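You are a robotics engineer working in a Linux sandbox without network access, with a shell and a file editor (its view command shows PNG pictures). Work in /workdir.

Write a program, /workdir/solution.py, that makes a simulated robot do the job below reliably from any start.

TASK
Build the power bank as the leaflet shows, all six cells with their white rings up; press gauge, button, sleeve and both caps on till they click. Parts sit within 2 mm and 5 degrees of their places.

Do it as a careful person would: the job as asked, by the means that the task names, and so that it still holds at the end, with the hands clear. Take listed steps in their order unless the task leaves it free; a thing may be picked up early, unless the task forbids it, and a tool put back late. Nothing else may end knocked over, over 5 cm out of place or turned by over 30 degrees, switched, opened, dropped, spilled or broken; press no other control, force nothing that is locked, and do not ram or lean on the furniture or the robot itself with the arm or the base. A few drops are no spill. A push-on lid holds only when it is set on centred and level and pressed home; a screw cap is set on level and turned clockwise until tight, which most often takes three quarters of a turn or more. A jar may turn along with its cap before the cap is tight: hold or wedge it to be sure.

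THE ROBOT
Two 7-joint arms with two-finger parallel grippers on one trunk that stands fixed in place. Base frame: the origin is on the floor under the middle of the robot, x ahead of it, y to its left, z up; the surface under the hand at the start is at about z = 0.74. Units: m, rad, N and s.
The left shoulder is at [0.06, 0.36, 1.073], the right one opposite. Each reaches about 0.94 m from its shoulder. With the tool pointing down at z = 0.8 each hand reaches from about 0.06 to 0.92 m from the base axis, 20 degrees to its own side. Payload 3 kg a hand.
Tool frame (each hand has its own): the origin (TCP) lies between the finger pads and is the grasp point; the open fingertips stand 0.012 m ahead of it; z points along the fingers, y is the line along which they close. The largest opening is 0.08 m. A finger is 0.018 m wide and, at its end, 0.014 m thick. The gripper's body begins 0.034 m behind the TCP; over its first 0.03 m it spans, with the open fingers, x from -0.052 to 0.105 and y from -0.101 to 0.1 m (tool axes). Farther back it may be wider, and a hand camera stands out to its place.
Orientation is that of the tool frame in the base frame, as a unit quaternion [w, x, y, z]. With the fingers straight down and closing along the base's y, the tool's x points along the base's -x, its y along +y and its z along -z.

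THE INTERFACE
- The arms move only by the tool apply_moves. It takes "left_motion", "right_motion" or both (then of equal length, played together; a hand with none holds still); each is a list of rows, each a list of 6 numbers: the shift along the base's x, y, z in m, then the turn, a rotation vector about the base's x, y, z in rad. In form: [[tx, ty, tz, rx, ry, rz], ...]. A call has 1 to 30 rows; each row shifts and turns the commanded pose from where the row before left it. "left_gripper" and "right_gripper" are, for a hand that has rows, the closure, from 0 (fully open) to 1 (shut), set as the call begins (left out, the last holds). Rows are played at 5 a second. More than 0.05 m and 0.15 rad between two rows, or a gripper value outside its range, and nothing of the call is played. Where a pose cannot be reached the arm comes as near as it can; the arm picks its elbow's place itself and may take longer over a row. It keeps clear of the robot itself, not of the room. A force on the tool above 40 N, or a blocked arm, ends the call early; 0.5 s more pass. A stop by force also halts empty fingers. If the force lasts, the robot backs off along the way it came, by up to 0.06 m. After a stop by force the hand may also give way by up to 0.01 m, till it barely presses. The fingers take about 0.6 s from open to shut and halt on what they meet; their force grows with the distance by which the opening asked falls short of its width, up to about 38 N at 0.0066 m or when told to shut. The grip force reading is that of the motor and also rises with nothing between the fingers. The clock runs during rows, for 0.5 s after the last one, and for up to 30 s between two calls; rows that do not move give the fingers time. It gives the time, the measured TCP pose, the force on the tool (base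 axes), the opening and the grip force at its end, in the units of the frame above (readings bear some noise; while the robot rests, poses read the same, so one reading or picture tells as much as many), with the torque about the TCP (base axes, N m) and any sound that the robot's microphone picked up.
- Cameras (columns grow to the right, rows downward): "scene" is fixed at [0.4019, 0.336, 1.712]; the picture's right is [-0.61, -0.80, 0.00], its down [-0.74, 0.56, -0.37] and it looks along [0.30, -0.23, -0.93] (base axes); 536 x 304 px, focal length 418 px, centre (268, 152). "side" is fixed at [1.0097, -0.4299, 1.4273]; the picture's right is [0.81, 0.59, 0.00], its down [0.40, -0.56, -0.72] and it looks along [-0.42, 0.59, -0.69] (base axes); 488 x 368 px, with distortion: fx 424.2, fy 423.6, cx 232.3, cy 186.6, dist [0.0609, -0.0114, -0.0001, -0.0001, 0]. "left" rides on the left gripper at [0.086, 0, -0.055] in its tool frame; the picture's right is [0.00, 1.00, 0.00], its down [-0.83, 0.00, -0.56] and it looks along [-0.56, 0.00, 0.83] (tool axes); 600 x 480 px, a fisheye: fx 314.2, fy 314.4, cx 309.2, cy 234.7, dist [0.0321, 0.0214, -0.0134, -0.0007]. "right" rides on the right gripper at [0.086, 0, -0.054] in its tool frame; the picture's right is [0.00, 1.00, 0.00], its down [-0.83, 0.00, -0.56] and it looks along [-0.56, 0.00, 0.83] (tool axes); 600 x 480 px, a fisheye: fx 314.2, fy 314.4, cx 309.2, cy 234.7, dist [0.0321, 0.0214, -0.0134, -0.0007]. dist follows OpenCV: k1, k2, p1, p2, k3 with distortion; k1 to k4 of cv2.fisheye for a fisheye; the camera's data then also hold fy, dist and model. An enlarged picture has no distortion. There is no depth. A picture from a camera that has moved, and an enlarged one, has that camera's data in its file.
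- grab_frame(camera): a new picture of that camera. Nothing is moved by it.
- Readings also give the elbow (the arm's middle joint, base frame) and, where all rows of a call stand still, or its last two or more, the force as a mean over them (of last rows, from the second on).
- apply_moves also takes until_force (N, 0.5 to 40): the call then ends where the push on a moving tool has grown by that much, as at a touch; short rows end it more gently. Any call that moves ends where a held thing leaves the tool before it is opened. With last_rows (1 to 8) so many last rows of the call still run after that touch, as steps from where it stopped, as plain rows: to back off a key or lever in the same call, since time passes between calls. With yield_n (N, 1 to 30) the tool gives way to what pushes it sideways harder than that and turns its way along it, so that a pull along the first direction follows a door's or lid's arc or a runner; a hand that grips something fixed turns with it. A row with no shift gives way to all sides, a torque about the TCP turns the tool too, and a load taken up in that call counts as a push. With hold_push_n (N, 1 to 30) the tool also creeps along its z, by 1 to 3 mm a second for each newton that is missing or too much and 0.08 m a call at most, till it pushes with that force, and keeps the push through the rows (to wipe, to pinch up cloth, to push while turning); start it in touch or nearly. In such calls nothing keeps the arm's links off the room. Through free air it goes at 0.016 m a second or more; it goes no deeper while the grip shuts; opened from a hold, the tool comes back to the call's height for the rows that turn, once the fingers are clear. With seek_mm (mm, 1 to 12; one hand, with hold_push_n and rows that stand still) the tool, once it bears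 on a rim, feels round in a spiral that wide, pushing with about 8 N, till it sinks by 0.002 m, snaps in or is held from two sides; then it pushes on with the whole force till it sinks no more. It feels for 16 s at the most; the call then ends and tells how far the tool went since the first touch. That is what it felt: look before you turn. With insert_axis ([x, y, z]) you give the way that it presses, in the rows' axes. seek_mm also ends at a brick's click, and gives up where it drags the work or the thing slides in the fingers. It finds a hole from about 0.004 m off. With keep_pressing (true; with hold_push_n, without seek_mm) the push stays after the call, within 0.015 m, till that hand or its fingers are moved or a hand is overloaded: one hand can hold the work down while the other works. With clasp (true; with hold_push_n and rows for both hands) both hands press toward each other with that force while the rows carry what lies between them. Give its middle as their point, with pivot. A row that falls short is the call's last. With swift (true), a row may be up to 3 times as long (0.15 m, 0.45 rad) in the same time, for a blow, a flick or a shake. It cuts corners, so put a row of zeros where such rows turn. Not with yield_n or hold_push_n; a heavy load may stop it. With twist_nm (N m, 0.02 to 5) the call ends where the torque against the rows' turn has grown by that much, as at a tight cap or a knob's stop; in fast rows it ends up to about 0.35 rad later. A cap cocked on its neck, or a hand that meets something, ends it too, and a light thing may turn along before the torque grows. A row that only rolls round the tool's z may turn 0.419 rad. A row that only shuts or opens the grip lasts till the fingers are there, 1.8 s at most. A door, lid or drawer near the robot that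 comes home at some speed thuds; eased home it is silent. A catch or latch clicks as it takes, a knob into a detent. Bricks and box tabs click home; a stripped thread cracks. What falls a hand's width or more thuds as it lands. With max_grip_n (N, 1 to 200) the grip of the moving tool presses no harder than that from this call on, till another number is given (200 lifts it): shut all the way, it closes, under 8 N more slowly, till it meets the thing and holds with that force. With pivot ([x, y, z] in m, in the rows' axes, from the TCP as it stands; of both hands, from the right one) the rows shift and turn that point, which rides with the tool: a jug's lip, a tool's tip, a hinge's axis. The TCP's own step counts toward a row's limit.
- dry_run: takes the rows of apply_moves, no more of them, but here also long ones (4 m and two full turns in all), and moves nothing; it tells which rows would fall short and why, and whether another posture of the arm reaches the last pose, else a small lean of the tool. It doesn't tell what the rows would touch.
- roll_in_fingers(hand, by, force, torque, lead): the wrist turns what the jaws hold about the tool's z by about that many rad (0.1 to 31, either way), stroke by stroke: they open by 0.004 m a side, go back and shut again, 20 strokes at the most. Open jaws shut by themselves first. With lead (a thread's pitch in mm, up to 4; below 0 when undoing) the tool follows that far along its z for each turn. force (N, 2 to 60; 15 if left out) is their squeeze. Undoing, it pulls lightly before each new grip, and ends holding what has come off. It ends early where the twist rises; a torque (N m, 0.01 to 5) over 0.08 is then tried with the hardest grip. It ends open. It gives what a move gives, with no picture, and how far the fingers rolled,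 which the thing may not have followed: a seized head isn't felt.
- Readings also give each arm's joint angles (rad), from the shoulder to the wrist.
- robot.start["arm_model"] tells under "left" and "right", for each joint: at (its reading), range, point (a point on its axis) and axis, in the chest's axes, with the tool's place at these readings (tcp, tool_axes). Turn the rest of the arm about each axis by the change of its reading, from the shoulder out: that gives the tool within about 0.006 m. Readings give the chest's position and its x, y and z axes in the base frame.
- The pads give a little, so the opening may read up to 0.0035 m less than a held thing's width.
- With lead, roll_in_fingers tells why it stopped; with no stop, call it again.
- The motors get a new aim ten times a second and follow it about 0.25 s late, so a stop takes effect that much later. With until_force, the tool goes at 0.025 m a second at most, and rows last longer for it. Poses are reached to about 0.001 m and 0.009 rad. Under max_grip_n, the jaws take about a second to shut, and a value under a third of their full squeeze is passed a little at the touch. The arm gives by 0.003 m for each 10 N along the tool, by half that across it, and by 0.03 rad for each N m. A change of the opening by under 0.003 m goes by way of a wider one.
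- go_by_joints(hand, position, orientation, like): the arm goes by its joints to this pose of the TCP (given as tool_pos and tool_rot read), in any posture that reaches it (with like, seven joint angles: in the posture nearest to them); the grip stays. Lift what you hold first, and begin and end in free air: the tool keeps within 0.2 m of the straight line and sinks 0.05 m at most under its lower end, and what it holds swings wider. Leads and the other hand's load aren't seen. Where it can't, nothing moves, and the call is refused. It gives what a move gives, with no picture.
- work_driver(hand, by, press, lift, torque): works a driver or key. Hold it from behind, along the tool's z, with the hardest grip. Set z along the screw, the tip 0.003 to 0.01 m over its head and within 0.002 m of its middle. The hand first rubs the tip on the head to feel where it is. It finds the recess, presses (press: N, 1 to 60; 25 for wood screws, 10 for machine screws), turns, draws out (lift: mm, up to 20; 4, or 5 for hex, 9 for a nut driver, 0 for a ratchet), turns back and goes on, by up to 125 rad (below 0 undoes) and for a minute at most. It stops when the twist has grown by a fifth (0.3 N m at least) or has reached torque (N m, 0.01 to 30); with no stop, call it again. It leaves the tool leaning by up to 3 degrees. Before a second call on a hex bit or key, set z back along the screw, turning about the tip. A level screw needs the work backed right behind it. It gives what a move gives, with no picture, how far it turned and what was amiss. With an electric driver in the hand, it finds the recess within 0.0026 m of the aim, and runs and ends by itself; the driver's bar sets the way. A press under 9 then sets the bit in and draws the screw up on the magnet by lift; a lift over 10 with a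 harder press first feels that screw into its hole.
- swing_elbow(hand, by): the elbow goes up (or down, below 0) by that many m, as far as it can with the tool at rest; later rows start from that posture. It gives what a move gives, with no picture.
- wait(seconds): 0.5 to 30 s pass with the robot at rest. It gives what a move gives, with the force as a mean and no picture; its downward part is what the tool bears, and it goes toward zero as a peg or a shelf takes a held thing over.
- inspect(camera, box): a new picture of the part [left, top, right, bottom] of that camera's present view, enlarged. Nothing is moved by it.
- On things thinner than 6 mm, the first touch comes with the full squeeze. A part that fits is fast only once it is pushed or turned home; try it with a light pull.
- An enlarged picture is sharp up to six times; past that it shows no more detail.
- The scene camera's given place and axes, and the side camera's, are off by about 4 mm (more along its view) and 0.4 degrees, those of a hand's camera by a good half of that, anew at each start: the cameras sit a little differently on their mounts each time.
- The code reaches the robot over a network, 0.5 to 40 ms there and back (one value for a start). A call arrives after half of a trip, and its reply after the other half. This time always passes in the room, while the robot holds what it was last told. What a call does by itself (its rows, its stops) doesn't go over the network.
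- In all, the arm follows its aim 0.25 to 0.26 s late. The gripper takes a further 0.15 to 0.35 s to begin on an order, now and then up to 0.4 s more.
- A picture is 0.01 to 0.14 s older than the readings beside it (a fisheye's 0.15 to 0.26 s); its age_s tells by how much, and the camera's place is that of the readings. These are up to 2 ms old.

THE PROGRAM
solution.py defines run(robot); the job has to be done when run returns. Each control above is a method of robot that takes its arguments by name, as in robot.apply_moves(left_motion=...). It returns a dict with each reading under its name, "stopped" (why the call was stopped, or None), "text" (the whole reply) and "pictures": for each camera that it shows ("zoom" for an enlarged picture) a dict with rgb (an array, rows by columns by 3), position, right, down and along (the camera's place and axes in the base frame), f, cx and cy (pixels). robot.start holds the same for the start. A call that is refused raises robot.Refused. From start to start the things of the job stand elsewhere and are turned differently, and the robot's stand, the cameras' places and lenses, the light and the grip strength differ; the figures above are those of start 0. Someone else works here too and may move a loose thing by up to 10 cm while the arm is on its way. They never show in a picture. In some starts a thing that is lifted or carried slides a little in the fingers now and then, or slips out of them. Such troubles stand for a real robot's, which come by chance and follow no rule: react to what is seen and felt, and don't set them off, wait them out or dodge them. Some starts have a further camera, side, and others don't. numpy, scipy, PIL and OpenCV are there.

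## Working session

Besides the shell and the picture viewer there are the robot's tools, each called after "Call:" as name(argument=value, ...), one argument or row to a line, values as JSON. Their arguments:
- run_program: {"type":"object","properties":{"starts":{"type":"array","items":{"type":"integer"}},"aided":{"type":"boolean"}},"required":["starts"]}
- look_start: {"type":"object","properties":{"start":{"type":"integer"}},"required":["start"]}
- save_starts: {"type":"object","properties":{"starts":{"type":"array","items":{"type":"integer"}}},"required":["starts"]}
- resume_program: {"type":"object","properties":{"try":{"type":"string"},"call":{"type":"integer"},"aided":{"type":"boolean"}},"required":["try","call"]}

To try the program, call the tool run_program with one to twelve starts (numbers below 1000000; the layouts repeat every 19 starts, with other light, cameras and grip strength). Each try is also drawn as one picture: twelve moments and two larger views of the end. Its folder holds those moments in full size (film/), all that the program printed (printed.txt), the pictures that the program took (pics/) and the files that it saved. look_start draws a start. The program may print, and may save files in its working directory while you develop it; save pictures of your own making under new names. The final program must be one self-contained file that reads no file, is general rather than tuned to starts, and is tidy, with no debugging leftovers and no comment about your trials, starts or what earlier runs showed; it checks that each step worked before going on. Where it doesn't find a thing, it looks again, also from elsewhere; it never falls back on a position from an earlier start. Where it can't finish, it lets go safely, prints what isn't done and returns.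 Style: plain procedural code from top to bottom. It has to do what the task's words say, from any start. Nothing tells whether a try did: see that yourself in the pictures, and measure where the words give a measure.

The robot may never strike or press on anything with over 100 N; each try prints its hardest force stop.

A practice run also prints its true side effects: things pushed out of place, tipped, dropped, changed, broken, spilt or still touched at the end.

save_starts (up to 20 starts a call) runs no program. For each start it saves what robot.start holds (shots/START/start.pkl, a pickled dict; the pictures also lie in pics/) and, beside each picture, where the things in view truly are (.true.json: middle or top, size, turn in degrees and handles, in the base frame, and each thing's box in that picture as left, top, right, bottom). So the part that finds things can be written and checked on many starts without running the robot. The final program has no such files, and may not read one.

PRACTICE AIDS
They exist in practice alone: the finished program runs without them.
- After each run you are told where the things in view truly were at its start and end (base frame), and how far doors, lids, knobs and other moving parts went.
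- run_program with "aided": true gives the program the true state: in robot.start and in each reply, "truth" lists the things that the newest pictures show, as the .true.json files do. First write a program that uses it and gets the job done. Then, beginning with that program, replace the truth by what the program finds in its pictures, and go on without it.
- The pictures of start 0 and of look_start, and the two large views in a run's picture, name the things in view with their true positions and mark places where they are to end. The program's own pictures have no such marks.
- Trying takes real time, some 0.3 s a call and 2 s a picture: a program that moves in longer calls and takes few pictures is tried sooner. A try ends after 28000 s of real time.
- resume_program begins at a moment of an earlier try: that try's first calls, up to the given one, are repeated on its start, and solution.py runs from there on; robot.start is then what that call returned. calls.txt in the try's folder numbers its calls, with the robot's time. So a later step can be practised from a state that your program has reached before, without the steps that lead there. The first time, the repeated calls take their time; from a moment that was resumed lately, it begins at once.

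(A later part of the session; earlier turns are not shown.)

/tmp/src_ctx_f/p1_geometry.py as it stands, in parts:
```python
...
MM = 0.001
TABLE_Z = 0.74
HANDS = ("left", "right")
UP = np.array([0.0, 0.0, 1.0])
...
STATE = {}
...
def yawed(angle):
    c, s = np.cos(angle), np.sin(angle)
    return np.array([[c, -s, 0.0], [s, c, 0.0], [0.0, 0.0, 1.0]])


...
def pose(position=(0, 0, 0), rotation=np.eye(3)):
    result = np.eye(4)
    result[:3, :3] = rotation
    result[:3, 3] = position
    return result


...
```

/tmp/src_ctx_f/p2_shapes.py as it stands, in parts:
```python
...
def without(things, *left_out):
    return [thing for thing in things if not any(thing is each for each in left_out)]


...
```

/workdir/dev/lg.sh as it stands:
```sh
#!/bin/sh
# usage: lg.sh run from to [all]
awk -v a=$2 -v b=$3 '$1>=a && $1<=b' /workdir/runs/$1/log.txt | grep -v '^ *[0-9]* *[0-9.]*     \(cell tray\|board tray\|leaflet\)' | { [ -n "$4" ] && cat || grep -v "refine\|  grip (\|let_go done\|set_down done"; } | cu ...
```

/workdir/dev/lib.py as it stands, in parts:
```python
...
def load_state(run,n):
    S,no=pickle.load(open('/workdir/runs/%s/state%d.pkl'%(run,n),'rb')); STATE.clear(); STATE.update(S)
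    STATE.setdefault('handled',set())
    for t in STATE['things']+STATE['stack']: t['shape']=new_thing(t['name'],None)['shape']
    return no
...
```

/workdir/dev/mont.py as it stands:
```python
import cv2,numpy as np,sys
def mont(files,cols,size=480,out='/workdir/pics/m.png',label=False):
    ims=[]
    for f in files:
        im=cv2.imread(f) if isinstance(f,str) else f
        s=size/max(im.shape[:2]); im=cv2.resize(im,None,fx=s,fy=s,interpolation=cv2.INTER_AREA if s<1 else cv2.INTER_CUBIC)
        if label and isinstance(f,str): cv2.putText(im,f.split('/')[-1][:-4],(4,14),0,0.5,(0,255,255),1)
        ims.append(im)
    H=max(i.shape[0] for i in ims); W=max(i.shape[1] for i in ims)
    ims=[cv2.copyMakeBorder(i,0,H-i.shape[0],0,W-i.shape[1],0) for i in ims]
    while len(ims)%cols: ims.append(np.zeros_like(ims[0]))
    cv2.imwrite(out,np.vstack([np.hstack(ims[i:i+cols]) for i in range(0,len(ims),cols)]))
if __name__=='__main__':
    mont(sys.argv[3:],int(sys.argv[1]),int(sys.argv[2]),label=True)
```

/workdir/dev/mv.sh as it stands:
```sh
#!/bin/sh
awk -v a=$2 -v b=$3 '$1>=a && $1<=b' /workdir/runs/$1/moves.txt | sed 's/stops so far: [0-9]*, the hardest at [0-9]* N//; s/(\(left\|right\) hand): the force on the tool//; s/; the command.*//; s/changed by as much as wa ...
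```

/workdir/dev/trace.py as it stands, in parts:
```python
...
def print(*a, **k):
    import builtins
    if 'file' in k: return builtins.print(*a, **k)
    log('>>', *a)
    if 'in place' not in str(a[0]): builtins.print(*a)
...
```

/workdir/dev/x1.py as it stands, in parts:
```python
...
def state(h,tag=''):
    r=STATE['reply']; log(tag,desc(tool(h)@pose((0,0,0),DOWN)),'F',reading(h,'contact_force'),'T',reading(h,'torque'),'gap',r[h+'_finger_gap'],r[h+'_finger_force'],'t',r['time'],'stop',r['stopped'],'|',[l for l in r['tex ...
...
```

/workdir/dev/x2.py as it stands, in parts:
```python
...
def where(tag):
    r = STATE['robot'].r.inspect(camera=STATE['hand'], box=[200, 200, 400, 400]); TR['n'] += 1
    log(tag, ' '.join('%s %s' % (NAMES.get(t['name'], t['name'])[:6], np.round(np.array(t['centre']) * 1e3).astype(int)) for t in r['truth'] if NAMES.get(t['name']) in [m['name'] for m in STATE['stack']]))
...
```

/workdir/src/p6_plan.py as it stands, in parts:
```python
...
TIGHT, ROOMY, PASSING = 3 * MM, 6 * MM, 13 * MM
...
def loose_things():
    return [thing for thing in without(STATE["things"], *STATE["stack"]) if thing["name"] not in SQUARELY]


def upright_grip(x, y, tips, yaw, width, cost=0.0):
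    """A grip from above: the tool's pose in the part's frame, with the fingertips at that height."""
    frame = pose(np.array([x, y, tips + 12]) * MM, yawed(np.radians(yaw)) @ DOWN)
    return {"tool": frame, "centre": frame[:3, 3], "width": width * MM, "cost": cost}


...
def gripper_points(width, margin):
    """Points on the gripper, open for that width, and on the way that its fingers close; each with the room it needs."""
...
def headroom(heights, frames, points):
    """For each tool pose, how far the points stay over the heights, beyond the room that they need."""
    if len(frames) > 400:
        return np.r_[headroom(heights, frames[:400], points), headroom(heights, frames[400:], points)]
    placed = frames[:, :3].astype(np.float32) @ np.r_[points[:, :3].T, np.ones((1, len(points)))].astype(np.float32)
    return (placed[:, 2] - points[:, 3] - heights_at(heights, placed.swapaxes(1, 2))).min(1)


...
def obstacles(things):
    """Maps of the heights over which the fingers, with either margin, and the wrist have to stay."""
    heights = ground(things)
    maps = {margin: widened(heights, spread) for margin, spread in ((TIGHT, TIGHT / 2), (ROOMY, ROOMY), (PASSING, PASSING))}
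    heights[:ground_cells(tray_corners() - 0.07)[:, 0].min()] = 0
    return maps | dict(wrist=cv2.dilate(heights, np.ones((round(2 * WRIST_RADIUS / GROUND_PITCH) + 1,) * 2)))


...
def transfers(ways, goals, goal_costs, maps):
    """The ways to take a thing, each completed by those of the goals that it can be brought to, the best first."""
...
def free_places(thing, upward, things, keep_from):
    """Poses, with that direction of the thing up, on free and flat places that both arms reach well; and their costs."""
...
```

Call:
run_program(
  starts=[114,122,123,118],
  aided=true,
)

```text
start 114: the program ran to its end; ended at 478 s after 287 calls; force stops 0; side effects: none; picture: runs/036_start114/film.png
truly, at the start (base frame, m): case foot middle [0.766, 0.156, 0.745], turned -105.0 degrees; green contact board middle [0.785, 0.255, 0.755], turned -90.0 degrees; grey cell spacer middle [0.662, 0.203, 0.75], turned 123.0 degrees; red cell spacer middle [0.839, 0.408, 0.753], turned -96.0 degrees; round cell middle [0.836, 0.164, 0.772], turned 121.0 degrees; round cell middle [0.804, 0.336, 0.777], turned 125.0 degrees; round cell middle [0.867, 0.334, 0.769], turned 69.0 degrees; round cell middle [0.678, 0.477, 0.772], turned -52.0 degrees; round cell middle [0.618, 0.431, 0.777], turned 89.0 degrees; round cell middle [0.636, 0.134, 0.772], turned -62.0 degrees; yellow contact board middle [0.625, 0.052, 0.755], turned -90.0 degrees; blue power board middle [0.587, -0.125, 0.751], turned 158.0 degrees; charge gauge middle [0.742, -0.187, 0.745], turned -71.0 degrees; orange button middle [0.687, -0.184, 0.745], turned 44.0 degrees; case sleeve middle [0.816, 0.068, 0.784], turned 4.0 degrees; top cap middle [0.832, -0.111, 0.748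], turned 77.0 degrees
truly, at the end (base frame, m): case foot middle [0.766, 0.156, 0.745], turned -105.0 degrees; green contact board middle [0.7, -0.004, 0.746], turned -150.0 degrees; grey cell spacer middle [0.662, 0.203, 0.75], turned 123.0 degrees; red cell spacer middle [0.839, 0.408, 0.753], turned -96.0 degrees; round cell middle [0.836, 0.164, 0.772], turned 121.0 degrees; round cell middle [0.804, 0.336, 0.777], turned 125.0 degrees; round cell middle [0.867, 0.334, 0.769], turned 69.0 degrees; round cell middle [0.678, 0.477, 0.772], turned -52.0 degrees; round cell middle [0.618, 0.431, 0.777], turned 89.0 degrees; round cell middle [0.636, 0.134, 0.772], turned -62.0 degrees; yellow contact board middle [0.662, -0.083, 0.746], turned 0.0 degrees; blue power board middle [0.587, -0.125, 0.751], turned 158.0 degrees; charge gauge middle [0.742, -0.187, 0.745], turned -71.0 degrees; orange button middle [0.687, -0.184, 0.745], turned 44.0 degrees; case sleeve middle [0.816, 0.068, 0.784], turned 4.0 degrees; top cap middle [0.832, -0.111, 0.748], turned 77.0 degrees
yellow upright
green upright

start 122: the program ran to its end; ended at 178 s after 138 calls; force stops 0; side effects: none; picture: runs/036_start122/film.png
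truly, at the start (base frame, m): case foot middle [0.806, 0.15, 0.745], turned 109.0 degrees; green contact board middle [0.785, 0.255, 0.755], turned -90.0 degrees; grey cell spacer middle [0.737, 0.323, 0.751], turned -85.0 degrees; red cell spacer middle [0.79, 0.519, 0.748], turned 9.0 degrees; round cell middle [0.669, 0.435, 0.777], turned 19.0 degrees; round cell middle [0.721, 0.228, 0.777], turned 61.0 degrees; round cell middle [0.787, 0.399, 0.777], turned -69.0 degrees; round cell middle [0.696, 0.189, 0.772], turned -97.0 degrees; round cell middle [0.627, 0.51, 0.772], turned 19.0 degrees; round cell middle [0.574, 0.14, 0.772], turned -155.0 degrees; yellow contact board middle [0.622, 0.04, 0.755], turned -88.0 degrees; blue power board middle [0.64, 0.143, 0.746], turned -167.0 degrees; charge gauge middle [0.594, -0.213, 0.745], turned -62.0 degrees; orange button middle [0.584, 0.181, 0.745], turned 123.0 degrees; case sleeve middle [0.751, -0.214, 0.78], turned 75.0 degrees; top cap middle [0.701, -0.086, 0.749], turned -35.0 degrees
truly, at the end (base frame, m): case foot middle [0.806, 0.15, 0.745], turned 109.0 degrees; green contact board middle [0.785, 0.255, 0.755], turned -90.0 degrees; grey cell spacer middle [0.737, 0.323, 0.751], turned -85.0 degrees; red cell spacer middle [0.79, 0.519, 0.748], turned 9.0 degrees; round cell middle [0.669, 0.435, 0.777], turned 19.0 degrees; round cell middle [0.721, 0.228, 0.777], turned 61.0 degrees; round cell middle [0.787, 0.399, 0.777], turned -69.0 degrees; round cell middle [0.696, 0.189, 0.772], turned -97.0 degrees; round cell middle [0.627, 0.51, 0.772], turned 19.0 degrees; round cell middle [0.574, 0.14, 0.772], turned -155.0 degrees; yellow contact board middle [0.622, 0.04, 0.755], turned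 -88.0 degrees; blue power board middle [0.64, 0.143, 0.746], turned -167.0 degrees; charge gauge middle [0.594, -0.213, 0.745], turned -62.0 degrees; orange button middle [0.584, 0.181, 0.745], turned 123.0 degrees; case sleeve middle [0.751, -0.214, 0.78], turned 75.0 degrees; top cap middle [0.701, -0.086, 0.749], turned -35.0 degrees
inject grey no plan
grey upright
inject blue no plan
blue upright

start 123: the program ran to its end; ended at 911 s after 573 calls; force stops 0; side effects: pb foot on the floor; picture: runs/036_start123/film.png
truly, at the start (base frame, m): case foot middle [0.78, 0.176, 0.745], turned -103.0 degrees; green contact board middle [0.79, 0.27, 0.755], turned -92.0 degrees; grey cell spacer middle [0.773, 0.327, 0.751], turned 86.0 degrees; red cell spacer middle [0.853, 0.431, 0.753], turned -152.0 degrees; round cell middle [0.673, 0.182, 0.772], turned 94.0 degrees; round cell middle [0.552, 0.349, 0.772], turned -22.0 degrees; round cell middle [0.779, 0.424, 0.777], turned 79.0 degrees; round cell middle [0.675, 0.134, 0.772], turned -129.0 degrees; round cell middle [0.713, 0.5, 0.772], turned 6.0 degrees; round cell middle [0.601, 0.186, 0.772], turned 75.0 degrees; yellow contact board middle [0.635, 0.045, 0.755], turned -90.0 degrees; blue power board middle [0.577, -0.163, 0.749], turned 50.0 degrees; charge gauge middle [0.884, -0.116, 0.745], turned 49.0 degrees; orange button middle [0.699, 0.001, 0.75], turned -45.0 degrees; case sleeve middle [0.734, -0.089, 0.785], turned -134.0 degrees; top cap middle [0.754, 0.069, 0.749], turned -2.0 degrees
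truly, at the end (base frame, m): case foot middle [0.4, -0.454, 0.005], turned -180.0 degrees; green contact board middle [0.663, 0.026, 0.756], turned -137.0 degrees; grey cell spacer middle [0.773, 0.327, 0.751], turned 86.0 degrees; red cell spacer middle [0.853, 0.431, 0.753], turned -152.0 degrees; round cell middle [0.673, 0.182, 0.772], turned 94.0 degrees; round cell middle [0.552, 0.349, 0.772], turned -22.0 degrees; round cell middle [0.779, 0.424, 0.777], turned 79.0 degrees; round cell middle [0.675, 0.134, 0.772], turned -129.0 degrees; round cell middle [0.713, 0.5, 0.772], turned 6.0 degrees; round cell middle [0.601, 0.186, 0.772], turned 75.0 degrees; yellow contact board middle [0.635, 0.044, 0.755], turned -91.0 degrees; blue power board middle [0.577, -0.163, 0.749], turned 49.0 degrees; charge gauge middle [0.884, -0.116, 0.745], turned 49.0 degrees; orange button middle [0.699, 0.001, 0.75], turned -45.0 degrees; case sleeve middle [0.735, -0.089, 0.785], turned -135.0 degrees; top cap middle [0.779, 0.157, 0.744], turned -136.0 degrees
recover top cap the top cap is not where it was
recover top cap there is no free place for the top cap
While clearing the hands: there is no free place for the top cap.
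While clearing the hands: there is no free place for the top cap.
While clearing the hands: there is no free place for the top cap.
recover top cap the top cap was not found
recover top cap the top cap was not found
recover green there is no free place for the green
While clearing the hands: there is no free place for the green.
While clearing the hands: there is no free place for the green.
While clearing the hands: there is no free place for the green.
recover green there is no way to take the green
recover green there is no way to take the green
recover green there is no way to take the green

start 118: the program ran to its end; ended at 440 s after 272 calls; force stops 0; side effects: none; picture: runs/036_start118/film.png
truly, at the start (base frame, m): case foot middle [0.809, 0.166, 0.745], turned -89.0 degrees; green contact board middle [0.785, 0.255, 0.755], turned -90.0 degrees; grey cell spacer middle [0.786, 0.513, 0.746], turned 72.0 degrees; red cell spacer middle [0.709, 0.428, 0.753], turned -120.0 degrees; round cell middle [0.583, 0.507, 0.772], turned 124.0 degrees; round cell middle [0.648, 0.151, 0.772], turned 68.0 degrees; round cell middle [0.723, 0.307, 0.777], turned -12.0 degrees; round cell middle [0.587, 0.291, 0.777], turned -167.0 degrees; round cell middle [0.819, 0.41, 0.777], turned -74.0 degrees; round cell middle [0.934, 0.398, 0.772], turned -137.0 degrees; yellow contact board middle [0.651, 0.067, 0.755], turned -92.0 degrees; blue power board middle [0.632, -0.116, 0.76], turned 11.0 degrees; charge gauge middle [0.78, 0.016, 0.75], turned -111.0 degrees; orange button middle [0.83, -0.087, 0.75], turned -22.0 degrees; case sleeve middle [0.716, -0.194, 0.78], turned 180.0 degrees; top cap middle [0.595, -0.107, 0.747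], turned -133.0 degrees
truly, at the end (base frame, m): case foot middle [0.809, 0.166, 0.745], turned -89.0 degrees; green contact board middle [0.785, 0.255, 0.755], turned -90.0 degrees; grey cell spacer middle [0.786, 0.513, 0.746], turned 72.0 degrees; red cell spacer middle [0.743, 0.062, 0.753], turned 60.0 degrees; round cell middle [0.583, 0.507, 0.772], turned 124.0 degrees; round cell middle [0.648, 0.151, 0.772], turned 68.0 degrees; round cell middle [0.723, 0.307, 0.777], turned -12.0 degrees; round cell middle [0.587, 0.291, 0.777], turned -167.0 degrees; round cell middle [0.819, 0.41, 0.777], turned -74.0 degrees; round cell middle [0.934, 0.398, 0.772], turned -137.0 degrees; yellow contact board middle [0.651, 0.067, 0.755], turned -92.0 degrees; blue power board middle [0.672, -0.073, 0.751], turned 75.0 degrees; charge gauge middle [0.78, 0.016, 0.75], turned -111.0 degrees; orange button middle [0.83, -0.087, 0.75], turned -22.0 degrees; case sleeve middle [0.716, -0.194, 0.78], turned 180.0 degrees; top cap middle [0.595, -0.107, 0.747], turned -133.0 degrees
inject red something is in the way of the red
While clearing the hands: something is in the way of the red.
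While clearing the hands: something is in the way of the red.
While clearing the hands: something is in the way of the red.
red upright
inject top cap no plan
recover top cap something is in the way of the blue
top cap upright
```

```bash
cd /workdir; for s in 114 118; do echo == $s; grep -E "EXP|PLAN|EXAMINE|TAKE|TROUBLE|heard|hand_over|set_down|>>" runs/036_start$s/log.txt | cut -c1-150; done
```

```text
== 114
  45   44.2 EXP yellow
  48   60.5 EXAMINE yellow (623.69 52.16 754.00) yaw 90.20 tilt 0.00 err [-1.3  0.2 -0.4] yaw 0.2 T0 flat  0.0s
  59   73.5 TAKE yellow (622.44 52.20 766.48) yaw 90.18 tilt 0.07 err [-0.6  0.2  0.1] yaw 0.2 T0 flat  0.2s
  72  111.1 hand_over done 
  82  126.5   set_down done 
 123  172.5 PLAN yellow : yellow left flip cost 4.0 from (667.41 -87.48 746.22) yaw -179.55 tilt 180.00 to (0.00 0.00 0.00) yaw -0.00 tilt 0.00 w 43 m
 126  187.7 EXAMINE yellow (667.73 -87.53 746.21) yaw -52.57 tilt 180.00 err [ 0.7  0.5 -0.4] yaw 22.4 T180 flat  0.1s
 126  187.7 PLAN yellow : yellow left flip cost 4.0 from (667.73 -87.53 746.21) yaw -52.57 tilt 180.00 to (0.00 0.00 0.00) yaw -0.00 tilt 0.00 w 43 m 
 135  198.6 TAKE yellow (668.19 -87.54 758.23) yaw 30.51 tilt 179.79 err [ 1.2  0.5 -0.4] yaw -74.5 T180 flat  0.1s
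 148  234.6 hand_over done 
 158  251.6   set_down done 
 158  251.6 PLAN yellow : yellow right stage cost 6.4 from (662.40 -82.58 745.01) yaw -0.00 tilt 0.00 to (698.25 71.25 745.01) yaw -90.00 tilt 0.00 w 
 163  257.6 EXAMINE yellow (660.86 -82.05 745.02) yaw 0.05 tilt 0.02 err [-1.1  0.9 -0.4] yaw 0.0 T0 flat  0.1s
 163  257.6 >> yellow upright
 163  257.6 EXP green
 167  271.0 EXAMINE green (784.99 256.29 753.99) yaw 90.09 tilt 0.01 err [-0.   1.3 -0.1] yaw 0.1 T0 flat  0.0s
 178  283.9 TAKE green (785.17 257.04 764.92) yaw 89.93 tilt 0.14 err [ 0.2  2.  -0.1] yaw -0.1 T0 flat  0.2s
 192  318.8 hand_over done 
 202  334.4   set_down done 
 244  385.9 PLAN green : green left flip cost 3.5 from (700.68 -0.97 749.20) yaw -106.19 tilt 177.08 to (0.00 0.00 0.00) yaw -0.00 tilt 0.00 w 65 m 0.
 247  402.6 EXAMINE green (701.06 -2.11 746.90) yaw -177.21 tilt 179.99 err [ 0.1 -0.1 -0.1] yaw 62.8 T180 flat  0.1s
 247  402.6 PLAN green : green left flip cost 0.8 from (701.06 -2.11 746.90) yaw -177.21 tilt 179.99 to (0.00 0.00 0.00) yaw -0.00 tilt 0.00 w 44 m 0.
 257  415.8 TAKE green (703.30 -0.55 757.48) yaw -16.91 tilt 179.88 err [ 1.3  1.5 -0.5] yaw 43.1 T180   0.2s
 269  446.2 hand_over done 
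 279  462.1   set_down done 
 279  462.1 PLAN green : green left stage cost 5.2 from (700.65 -3.41 745.01) yaw 30.00 tilt 0.00 to (725.25 273.75 745.01) yaw -15.00 tilt 0.00 w 65 
 286  473.9 EXAMINE green (700.41 -2.99 744.99) yaw 29.80 tilt 0.01 err [ 0.4  1.  -0.1] yaw -0.2 T0 flat  0.1s
 286  473.9 >> green upright
== 118
  44   44.7 EXP red
  47   61.0 EXAMINE red (709.79 428.69 745.00) yaw 60.09 tilt 0.00 err [ 0.8  0.7 -0.4] yaw 0.1 T0 flat  0.1s
  57   71.7 TAKE red (709.68 428.29 757.52) yaw 60.27 tilt 0.23 err [ 0.7  0.3 -0.9] yaw 0.3 T0 flat  0.2s
  70  105.5 hand_over done 
  77  116.8     TROUBLE in set_down something is in the way of the red
  77  116.8   set_down done 
  77  116.8   TROUBLE in free_hand something is in the way of the red
  77  116.8 >> inject red something is in the way of the red
  85  125.7       TROUBLE in set_down something is in the way of the red
  85  125.7     set_down done 
  85  125.7     TROUBLE in free_hand something is in the way of the red
  85  125.7   >> While clearing the hands: something is in the way of the red.
  93  134.9       TROUBLE in set_down something is in the way of the red
  93  134.9     set_down done 
  93  134.9     TROUBLE in free_hand something is in the way of the red
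  93  134.9   >> While clearing the hands: something is in the way of the red.
 101  147.5       TROUBLE in set_down something is in the way of the red
 101  147.5     set_down done 
 101  147.5     TROUBLE in free_hand something is in the way of the red
 101  147.5   >> While clearing the hands: something is in the way of the red.
 145  201.6 PLAN red : red right flip cost 1.8 from (780.38 -49.07 760.40) yaw -60.31 tilt 160.92 to (0.00 0.00 0.00) yaw -0.00 tilt 0.00 w 65 m 0.006
 148  218.7 EXAMINE red (779.92 -49.09 761.09) yaw -59.02 tilt 162.25 err [-0.3 -0.1  0.8] yaw -0.0 T162   0.2s
 148  218.7 PLAN red : red right flip cost 1.6 from (779.92 -49.09 761.09) yaw -59.02 tilt 162.25 to (0.00 0.00 0.00) yaw -0.00 tilt 0.00 w 65 m 0.006
 158  229.8 TAKE red (780.83 -49.18 773.61) yaw -60.43 tilt 161.85 err [ 0.6 -1.1  0.4] yaw -1.4 T162   0.2s
 172  272.8 hand_over done 
 183  293.2   set_down done 
 183  293.2 PLAN red : red left stage cost 3.6 from (742.72 61.66 745.01) yaw -120.00 tilt 0.00 to (602.25 171.75 740.00) yaw -165.00 tilt 0.00 w 44 m
 188  301.5 EXAMINE red (742.88 63.11 745.02) yaw -119.89 tilt 0.00 err [-0.1  1.1 -0.4] yaw 0.1 T0 flat  0.2s
 188  301.5 >> red upright
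 188  301.5 EXP top cap
 188  301.5 >> inject top cap no plan
 229  353.0 PLAN top cap : blue left stage cost 2.4 from (633.00 -115.62 751.60) yaw 10.49 tilt 5.28 to (602.25 162.75 740.00) yaw 75.00 tilt 0.00 w 1
 233  375.6 EXAMINE blue (632.35 -115.30 752.96) yaw 10.64 tilt 5.99 err [-0.2  0.3 -0.7] yaw 0.6 T6   0.1s
 233  375.6 PLAN top cap : blue left stage cost 2.4 from (632.35 -115.30 752.96) yaw 10.64 tilt 5.99 to (602.25 162.75 740.00) yaw 75.00 tilt 0.00 w 1
 244  390.4 TAKE blue (632.97 -115.43 765.07) yaw 11.71 tilt 6.07 err [-0.6 -0.8 -0.6] yaw 0.7 T6   0.2s
 251  403.2   TROUBLE in set_down something is in the way of the blue
 251  403.2 set_down done 
 251  403.2 >> recover top cap something is in the way of the blue
 262  419.3     set_down done 
 264  425.0 PLAN top cap : top cap left stage cost 4.9 from (594.99 -106.31 741.07) yaw -133.82 tilt 6.17 to (782.25 347.25 745.00) yaw 0.00 tilt 0.00
 270  434.1 EXAMINE top cap (594.98 -106.18 743.59) yaw -133.17 tilt 6.01 err [-0.4  0.6  0.6] yaw -0.2 T6   0.2s
 270  434.1 >> top cap upright
```

```bash
cd /workdir && for s in 123; do echo == $s; grep -E "EXP|PLAN|EXAMINE|TAKE|TROUBLE|heard|hand_over|set_down|>>|SURVEY|    (top cap|foot) " runs/036_start$s/log.txt | cut -c1-140; done
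```

```text
== 123
  44   44.1 SURVEY 10s 20
  44   44.1     foot (779.72 176.66 740.00) yaw 77.34 tilt 0.00 0.63
  44   44.1     top cap (753.93 69.57 746.27) yaw -1.39 tilt 0.47 0.52
  44   44.1 EXP top cap
  50   63.8 EXAMINE top cap (753.42 69.30 746.17) yaw -1.46 tilt 0.74 err [-0.5  0.3  1.2] yaw 0.5 T0   0.2s
  60   76.2 TAKE top cap (752.44 68.93 756.95) yaw -1.63 tilt 0.09 err [-0.6 -0.1 -0.1] yaw 0.4 T0 flat  0.2s
  73  111.3 hand_over done 
  83  128.0   set_down done 
 126  177.6 SURVEY 14s 20
 126  177.6     foot (731.71 43.47 745.02) yaw 60.44 tilt 0.00 0.74
 126  177.6     top cap (779.85 176.46 749.24) yaw -48.56 tilt 179.95 0.33
 126  177.6 PLAN top cap : top cap left flip cost 0.7 from (779.85 176.46 749.24) yaw -48.56 tilt 179.95 to (0.00 0.00 0.00) yaw -0.00 tilt 
 132  202.3   TROUBLE in examine the top cap is not where it was
 132  202.3 EXAMINE top cap (778.64 177.49 740.36) yaw 77.79 tilt 2.32 err [ 47.6 134.3  -4.6] yaw 17.8 T180 flat  0.4s
 132  202.3 >> recover top cap the top cap is not where it was
 173  251.3 SURVEY 14s 20
 173  251.3     foot (731.95 43.27 745.01) yaw 60.45 tilt 0.00 0.75
 173  251.3     top cap (780.02 176.69 748.66) yaw -63.61 tilt 177.80 0.21
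 173  251.3 PLAN top cap : top cap left flip cost 0.8 from (780.02 176.69 748.66) yaw -63.61 tilt 177.80 to (0.00 0.00 0.00) yaw -0.00 tilt 
 180  277.9 EXAMINE top cap (780.10 176.16 748.55) yaw -125.76 tilt 179.11 err [ 49.1 133.1  -4.5] yaw -5.8 T180 flat  0.5s
 180  277.9 PLAN top cap : top cap left flip cost 0.8 from (780.10 176.16 748.55) yaw -125.76 tilt 179.11 to (0.00 0.00 0.00) yaw -0.00 tilt
 192  292.9 TAKE top cap (776.82 176.73 759.72) yaw 80.85 tilt 178.02 err [ 45.7 133.8   6.7] yaw 20.9 T180   0.3s
 206  337.4 hand_over done 
 207  339.1   TROUBLE in free_hand there is no free place for the top cap
 207  339.1 >> recover top cap there is no free place for the top cap
 208  341.2     TROUBLE in free_hand there is no free place for the top cap
 208  341.2   >> While clearing the hands: there is no free place for the top cap.
 209  343.3     TROUBLE in free_hand there is no free place for the top cap
 209  343.3   >> While clearing the hands: there is no free place for the top cap.
 210  345.2     TROUBLE in free_hand there is no free place for the top cap
 210  345.2   >> While clearing the hands: there is no free place for the top cap.
 214  366.6     ## heard: thud, thud
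 255  410.9 SURVEY 11s 19
 255  410.9     foot (731.59 43.44 745.01) yaw 60.43 tilt 0.00 0.72
 255  410.9 >> recover top cap the top cap was not found
 294  463.0 SURVEY 12s 19
 294  463.0     foot (731.51 43.38 745.02) yaw 60.53 tilt 0.00 0.70
 294  463.0 >> recover top cap the top cap was not found
 294  463.0 EXP green
 297  479.9 EXAMINE green (788.91 269.01 754.01) yaw 87.69 tilt 0.01 err [-1.1 -1.  -0. ] yaw -0.3 T0 flat  0.0s
 310  495.0 TAKE green (788.12 268.94 765.82) yaw 87.69 tilt 0.12 err [-0.9 -1.1 -0.2] yaw -0.3 T0 flat  0.2s
 323  532.0 hand_over done 
 333  548.4   set_down done 
 374  593.5 SURVEY 11s 19
 374  593.5     foot (731.77 43.62 745.01) yaw 60.47 tilt 0.00 0.73
 374  593.5 PLAN green : green left flip cost 0.9 from (620.66 -90.63 746.87) yaw 93.29 tilt 180.00 to (0.00 0.00 0.00) yaw -0.00 tilt 0.00 
 377  608.4 EXAMINE green (620.51 -89.95 746.86) yaw 118.88 tilt 179.99 err [ 0.5  1.  -0.1] yaw -1.1 T180 flat  0.1s
 377  608.4 PLAN green : green left flip cost 0.9 from (620.51 -89.95 746.86) yaw 118.88 tilt 179.99 to (0.00 0.00 0.00) yaw -0.00 tilt 0.00
 391  623.9 TAKE green (620.21 -87.92 757.54) yaw -175.40 tilt 179.95 err [ 1.2  1.1 -1.4] yaw 64.6 T180 flat  0.1s
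 404  660.5 hand_over done 
 405  662.3   TROUBLE in free_hand there is no free place for the green
 405  662.3 >> recover green there is no free place for the green
 406  664.2     TROUBLE in free_hand there is no free place for the green
 406  664.2   >> While clearing the hands: there is no free place for the green.
 407  666.0     TROUBLE in free_hand there is no free place for the green
 407  666.0   >> While clearing the hands: there is no free place for the green.
 408  668.1     TROUBLE in free_hand there is no free place for the green
 408  668.1   >> While clearing the hands: there is no free place for the green.
 411  678.2     ## heard: thud
 455  731.2 SURVEY 11s 20
 455  731.2     foot (731.59 43.41 745.02) yaw 60.63 tilt 0.00 0.59
 455  731.2     top cap (986.11 369.05 768.76) yaw 174.75 tilt 91.04 0.11
 455  731.2 PLAN green : green left flip cost 1.9 from (669.72 37.13 758.08) yaw 15.82 tilt 174.94 to (0.00 0.00 0.00) yaw -0.00 tilt 0.00 w
 458  746.6 EXAMINE green (669.60 36.59 755.07) yaw 138.19 tilt 176.11 err [-0.5 -0.4 -1.9] yaw 80.2 T176   0.1s
 458  746.6 NO PLAN green 0.0s
 458  746.6 >> recover green there is no way to take the green
 498  792.2 SURVEY 11s 19
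 498  792.2     foot (731.31 43.22 745.02) yaw 60.59 tilt 0.00 0.64
 498  792.2 PLAN green : green left flip cost 0.8 from (670.16 36.70 760.34) yaw 7.56 tilt 180.00 to (0.00 0.00 0.00) yaw -0.00 tilt 0.00 w 
 501  807.1 EXAMINE green (669.99 36.34 754.81) yaw 127.43 tilt 175.89 err [-0.1 -0.7 -2.1] yaw 69.4 T176   0.1s
 501  807.1 PLAN green : foot left stage cost 3.5 from (731.31 43.22 745.02) yaw 60.59 tilt 0.00 to (777.75 156.75 740.00) yaw 45.00 tilt 0.
 507  815.6 EXAMINE foot (731.51 42.46 745.02) yaw 60.78 tilt 0.01 err [331.5 496.5 745. ] yaw 60.8 T180 flat  0.2s
 507  815.6 PLAN green : foot left stage cost 3.5 from (731.51 42.46 745.02) yaw 60.78 tilt 0.01 to (777.75 156.75 740.00) yaw 45.00 tilt 0.
 518  828.8 TAKE foot (729.69 43.25 755.86) yaw 60.97 tilt 0.84 err [329.7 497.2 755.9] yaw 61.0 T180 flat  0.3s
 526  841.4 set_down done 
 526  841.4 NO PLAN green 0.7s
 526  841.4 >> recover green there is no way to take the green
 568  889.5 SURVEY 11s 19
 568  889.5     foot (778.57 156.53 739.99) yaw 44.25 tilt 0.00 0.57
 568  889.5 PLAN green : green left flip cost 0.8 from (663.20 26.82 759.55) yaw -151.39 tilt 180.00 to (0.00 0.00 0.00) yaw -0.00 tilt 0.00
 571  904.3 EXAMINE green (662.85 26.07 755.90) yaw 2.97 tilt 180.00 err [-0.1  0.1 -1. ] yaw -40.0 T180 flat  0.1s
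 571  904.3 NO PLAN green 0.7s
 571  904.3 >> recover green there is no way to take the green
```

```bash
cd /workdir && W=260 dev/lg.sh 036_start123 404 406 all | head -20; W=170 dev/mv.sh 036_start123 392 412;  W=170 dev/mv.sh 036_start118 244 252; W=170 dev/lg.sh 036_start118 244 251 all
```

```text
 404  660.5   unwind done 
 404  660.5 hand_over done 
 405  662.3   TROUBLE in free_hand there is no free place for the green
 405  662.3 free_hand done 
 405  662.3 >> recover green there is no free place for the green
 406  664.2     TROUBLE in free_hand there is no free place for the green
 406  664.2   free_hand done 
 406  664.2   >> While clearing the hands: there is no free place for the green.
 392  625.3 l move<travel<hand_over 3 (615.90 -91.00 790.90) yaw 30.49 tilt 0.16 F [-0.1  1.1 -0.3] gap 42.7/19 q0.4 
 393  629.9 l move<travel<hand_over 20 (716.00 51.40 958.40) yaw 29.80 tilt 89.92 F [0.1 0.1 0.1] gap 42.7/19 q1.3 
 395  636.5 r move<travel<hand_over 30 (721.40 -22.50 955.70) yaw 59.81 tilt 90.20 F [-0.1  0.1 -0.4] gap 76.5/0 q1.5 
 396  637.4 r move<travel<hand_over 2 (721.30 -22.40 955.80) yaw 59.81 tilt 90.20 F [ 0.5 -0.5 -0.8] gap 76.5/0 q1.5 
 397  638.5 r move<travel<hand_over 3 (720.50 -17.90 956.40) yaw 60.17 tilt 90.14 F [ 0.3 -0.3 -0.2] gap 76.5/0 q1.5 
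 399  642.1 r move<hand_over 15 (719.30 35.60 958.70) yaw 60.37 tilt 89.85 F [-0.4 -0.5 -0.2] gap 76.5/0 q1.5 
 400  645.0 r close_on<hand_over 8 (719.70 35.80 959.10) yaw 60.27 tilt 89.35 F [ 0.4 -0.7 -0.1] gap 63.3/18 q1.5 
 401  647.1 l draw_back<hand_over 5 (716.10 51.40 958.30) yaw 29.80 tilt 89.92 F [-0.3 -0.1  0.1] gap 79.8/0 q1.3 
 402  649.0 l move<draw_back<hand_over 7 (715.20 120.90 959.30) yaw 29.80 tilt 89.92 F [0.2 0.5 0. ] gap 79.8/0 q1.3 
 403  655.4 l move<travel<go_home<use 29 (401.20 450.10 1018.80) yaw -0.11 tilt 0.32 F [-0.2  0.3  0.5] gap 79.8/0 q2.5 
 404  660.5 l unwind<go_home<use<hand_over 0 (399.80 450.30 1020.20) yaw -0.11 tilt 0.00 F [-0.7  0.7 -0.5] gap 79.8/0 q0.2 
 405  662.3 r move<free_hand 6 (719.70 37.50 973.60) yaw 60.27 tilt 89.35 F [-0.3 -0.4 -0.6] gap 63.3/19 q1.5 
 406  664.2 r move<free_hand<clear_hands 5 (719.90 38.50 988.50) yaw 60.27 tilt 89.35 F [ 0.4  0.  -0.9] gap 63.3/19 q1.5 
 407  666.0 r move<free_hand<clear_hands 5 (720.20 39.60 1003.90) yaw 60.27 tilt 89.35 F [ 0.8 -0.7 -0.1] gap 63.3/18 q1.5 
 408  668.1 r move<free_hand<clear_hands 6 (720.90 40.70 1019.10) yaw 60.27 tilt 89.35 F [ 0.5  0.7 -1.2] gap 63.3/19 q1.5 
 409  675.0 r lower<clear_hands 30 (719.90 40.50 898.70) yaw 60.49 tilt 89.41 F [ 0.7  0.6 -0.1] gap 63.3/18 q1.5 
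 410  676.3 r lower<clear_hands 30 (719.80 40.50 889.50) yaw 60.55 tilt 89.22 F [0.  0.4 0.9] gap 63.3/18 q1.5 stopped in row 4  F
 411  678.2 r let_go<clear_hands 5 (720.80 39.40 889.70) yaw 60.55 tilt 89.22 F [ 1.1 -0.2 -0.1] gap 70.8/0 q1.5 heard: thud
 412  680.4 r move<let_go<clear_hands 8 (748.90 39.10 938.20) yaw 60.41 tilt 89.27 F [ 0.2 -0.5  0.4] gap 70.8/0 q1.5 
 245  391.6 l move<travel<set_down 3 (627.20 -93.40 785.10) yaw -79.27 tilt 6.52 F [-0.4  0.  -0.7] gap 14.5/32 q0.7 
 246  395.6 l move<travel<set_down 17 (579.00 169.10 834.60) yaw -16.33 tilt 0.47 F [ 0.8  0.2 -0.4] gap 14.5/32 q0.5 
 247  398.9 l move<travel<set_down 14 (579.00 168.90 775.80) yaw -15.74 tilt 0.41 F [-0.6 -0.2 -0.8] gap 14.4/32 q0.5 
 249  400.1 l move<set_down 3 (579.60 168.80 775.90) yaw -15.17 tilt 1.27 F [ 0.   0.1 -0.4] gap 14.4/32 q0.5 
 250  401.9 l lower<set_down 6 (579.00 168.70 760.20) yaw -15.17 tilt 1.15 F [ 0.1 -0.4 -1.8] gap 14.4/32 q0.5 
 251  403.2 l lower<set_down 11 (579.30 168.40 758.60) yaw -15.17 tilt 1.26 F [1.  0.3 0. ] gap 14.4/32 q0.5 stopped in row 4  F
 252  404.9 l move<free_hand<clear_hands 6 (580.00 168.30 773.90) yaw -15.17 tilt 1.27 F [-0.1 -0.6  0.3] gap 14.4/32 q0.5 
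 244  390.4     refine blue [244]  s=0.55 n=145 (632.97 -115.43 765.07) yaw 11.71 tilt 6.07
 244  390.4     refine blue [244] SLID s=0.56 n=145 (633.01 -115.53 765.00) yaw 11.68 tilt 6.02
 244  390.4   grip (-23.82 0.18 16.06) yaw -90.90 tilt 0.56
 244  390.4 TAKE blue (632.97 -115.43 765.07) yaw 11.71 tilt 6.07 err [-0.6 -0.8 -0.6] yaw 0.7 T6   0.2s
 248  398.9     refine blue [248]  s=0.28 n=147 (601.50 162.98 759.93) yaw 74.54 tilt 1.13
 248  398.9     refine blue [248] SLID s=0.45 n=140 (602.01 162.84 757.88) yaw 74.49 tilt 3.86
 248  398.9   grip (-23.38 0.17 16.30) yaw -90.27 tilt 1.26
 251  403.2   TROUBLE in set_down something is in the way of the blue
 251  403.2 set_down done 
 251  403.2 >> recover top cap something is in the way of the blue
```

```bash
cd /workdir && ls runs/034_start123/*.pkl | head -30 | tr '\n' ' '; cat > dev/n15.py <<'E'
exec(open('/workdir/dev/lib.py').read())
import glob,re
n=min(int(re.findall(r'state(\d+)',f)[0]) for f in glob.glob('/workdir/runs/034_start123/state*.pkl'))
load_state('034_start123',n)
th=[t for t in loose_things() if t['name']=='green'][0]
tc=[t for t in loose_things() if t['name']=='top cap'][0]; tc['pose']=pose([.7316,.0434,.745],yawed(np.radians(60)))
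for yaw,w in ((0,65),(90,44)):
  for hand in HANDS:
    g=upright_grip(0,0,-3.5,yaw,w)
    maps=obstacles(without(STATE['things'],th)); maps[TIGHT] = np.where(maps[TIGHT] < TABLE_Z + 6 * MM, maps[TIGHT] - 5 * MM, maps[TIGHT])
    G,C=free_places(th,UP,STATE['things'],[])
    P=transfers([dict(hand=hand,grip=g,cost=0)],G,C,maps); print(hand,w,len(G),len(P))
    print(np.round(headroom(maps[TIGHT],G@g['tool'],gripper_points(w*MM,TIGHT))*1e3,1))
E
python3 dev/n15.py; grep -n "def swing" -A8 src/p1*; grep -n "def gripper_boxes" -A16 src/p2*
```

```text
runs/034_start123/state103.pkl runs/034_start123/state1352.pkl runs/034_start123/state155.pkl runs/034_start123/state187.pkl runs/034_start123/state217.pkl runs/034_start123/state247.pkl runs/034_start123/state279.pkl runs/034_start123/state309.pkl runs/034_start123/state340.pkl runs/034_start123/state372.pkl runs/034_start123/state427.pkl runs/034_start123/state44.pkl runs/034_start123/state460.pkl runs/034_start123/state492.pkl runs/034_start123/state550.pkl runs/034_start123/state584.pkl runs/034_start123/state644.pkl runs/034_start123/state70.pkl runs/034_start123/state753.pkl runs/034_start123/state818.pkl runs/034_start123/state879.pkl runs/034_start123/state942.pkl left 65 38 0
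[-12.9 -33.1 -41.1 -41.1 -29.1 -33.1 -41.1 -41.1 -33.1 -33.1 -33.1 -33.1 -33.1 -29.1 -29.1 -41.1 -41.1 -33.1 -11.8 -11.8 -41.1 -41.1 -33.1 -29.1 -41.1 -83.8 -83.8 -33.1 -31.1 -41.1 -83.8 -83.8 -70.4
 -70.4 -39.7 -39.7 -33.1 -33.1]
right 65 38 0
[-12.9 -33.1 -41.1 -41.1 -29.1 -33.1 -41.1 -41.1 -33.1 -33.1 -33.1 -33.1 -33.1 -29.1 -29.1 -41.1 -41.1 -33.1 -11.8 -11.8 -41.1 -41.1 -33.1 -29.1 -41.1 -83.8 -83.8 -33.1 -31.1 -41.1 -83.8 -83.8 -70.4
 -70.4 -39.7 -39.7 -33.1 -33.1]
left 44 38 4
[-41.1   1.1 -29.1 -29.1 -41.1   1.1   1.1   1.1 -83.9 -83.9 -83.9 -83.9 -10.2 -41.1 -41.1  -4.3 -10.2 -10.2 -41.1 -41.1 -29.1 -29.1 -67.1 -67.1 -55.1 -33.1 -31.1 -67.1 -67.1 -55.1 -33.1 -29.1 -17.7
 -15.6 -46.1 -13.8 -83.8 -83.8]
right 44 38 4
[-41.1   1.1 -29.1 -29.1 -41.1   1.1   1.1   1.1 -83.9 -83.9 -83.9 -83.9 -10.2 -41.1 -41.1  -4.3 -10.2 -10.2 -41.1 -41.1 -29.1 -29.1 -67.1 -67.1 -55.1 -33.1 -31.1 -67.1 -67.1 -55.1 -33.1 -29.1 -17.7
 -15.6 -46.1 -13.8 -83.8 -83.8]
81:def swing(start, end):
82-    """The shortest rotation, as a vector, that takes one direction into another."""
83-    axis = np.cross(start, end)
84-    if norm(axis) < 1e-9:
85-        axis = np.cross(start, [0.6, 0.8, 0.0]) * 1e-9
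86-    return unit(axis) * np.arctan2(norm(axis), start @ end)
87-
88-
89-def tilt_of(frame):
186:def gripper_boxes(gap):
187-    """The gripper as boxes in the tool frame, each as its low and its high corner; y counts both ways."""
188-    side = gap / 2 / MM
189-    return MM * np.array([[(-9, side, -8), (9, side + 14, 12)], [(-10.5, side, -20), (10.5, side + 20, -8)],
190-                          [(-10.5, side, -36), (10.5, side + 26, -20)], [(-24, -1, -42), (24, 102, -34)],
191-                          [(-33, -1, -110), (33, 103, -42)], [(-54, -1, -90), (-24, 18, -44)],
192-                          [(24, -1, -110), (112, 18, -46)], [(-48, -1, -260), (48, 48, -90)]])
193-
194-
195-def box_distance(boxes, points):
196-    """How far points of the tool frame lie outside the nearest of these boxes; below zero within one."""
197-    x, y, z = points[..., 0], np.abs(points[..., 1]), points[..., 2]
198-    nearest = np.full(x.shape, np.inf)
199-    for low, high in boxes:
200-        beyond = np.maximum(np.maximum(np.maximum(low[0] - x, x - high[0]), np.maximum(low[1] - y, y - high[1])),
201-                            np.maximum(low[2] - z, z - high[2]))
202-        nearest = np.minimum(nearest, beyond)
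```

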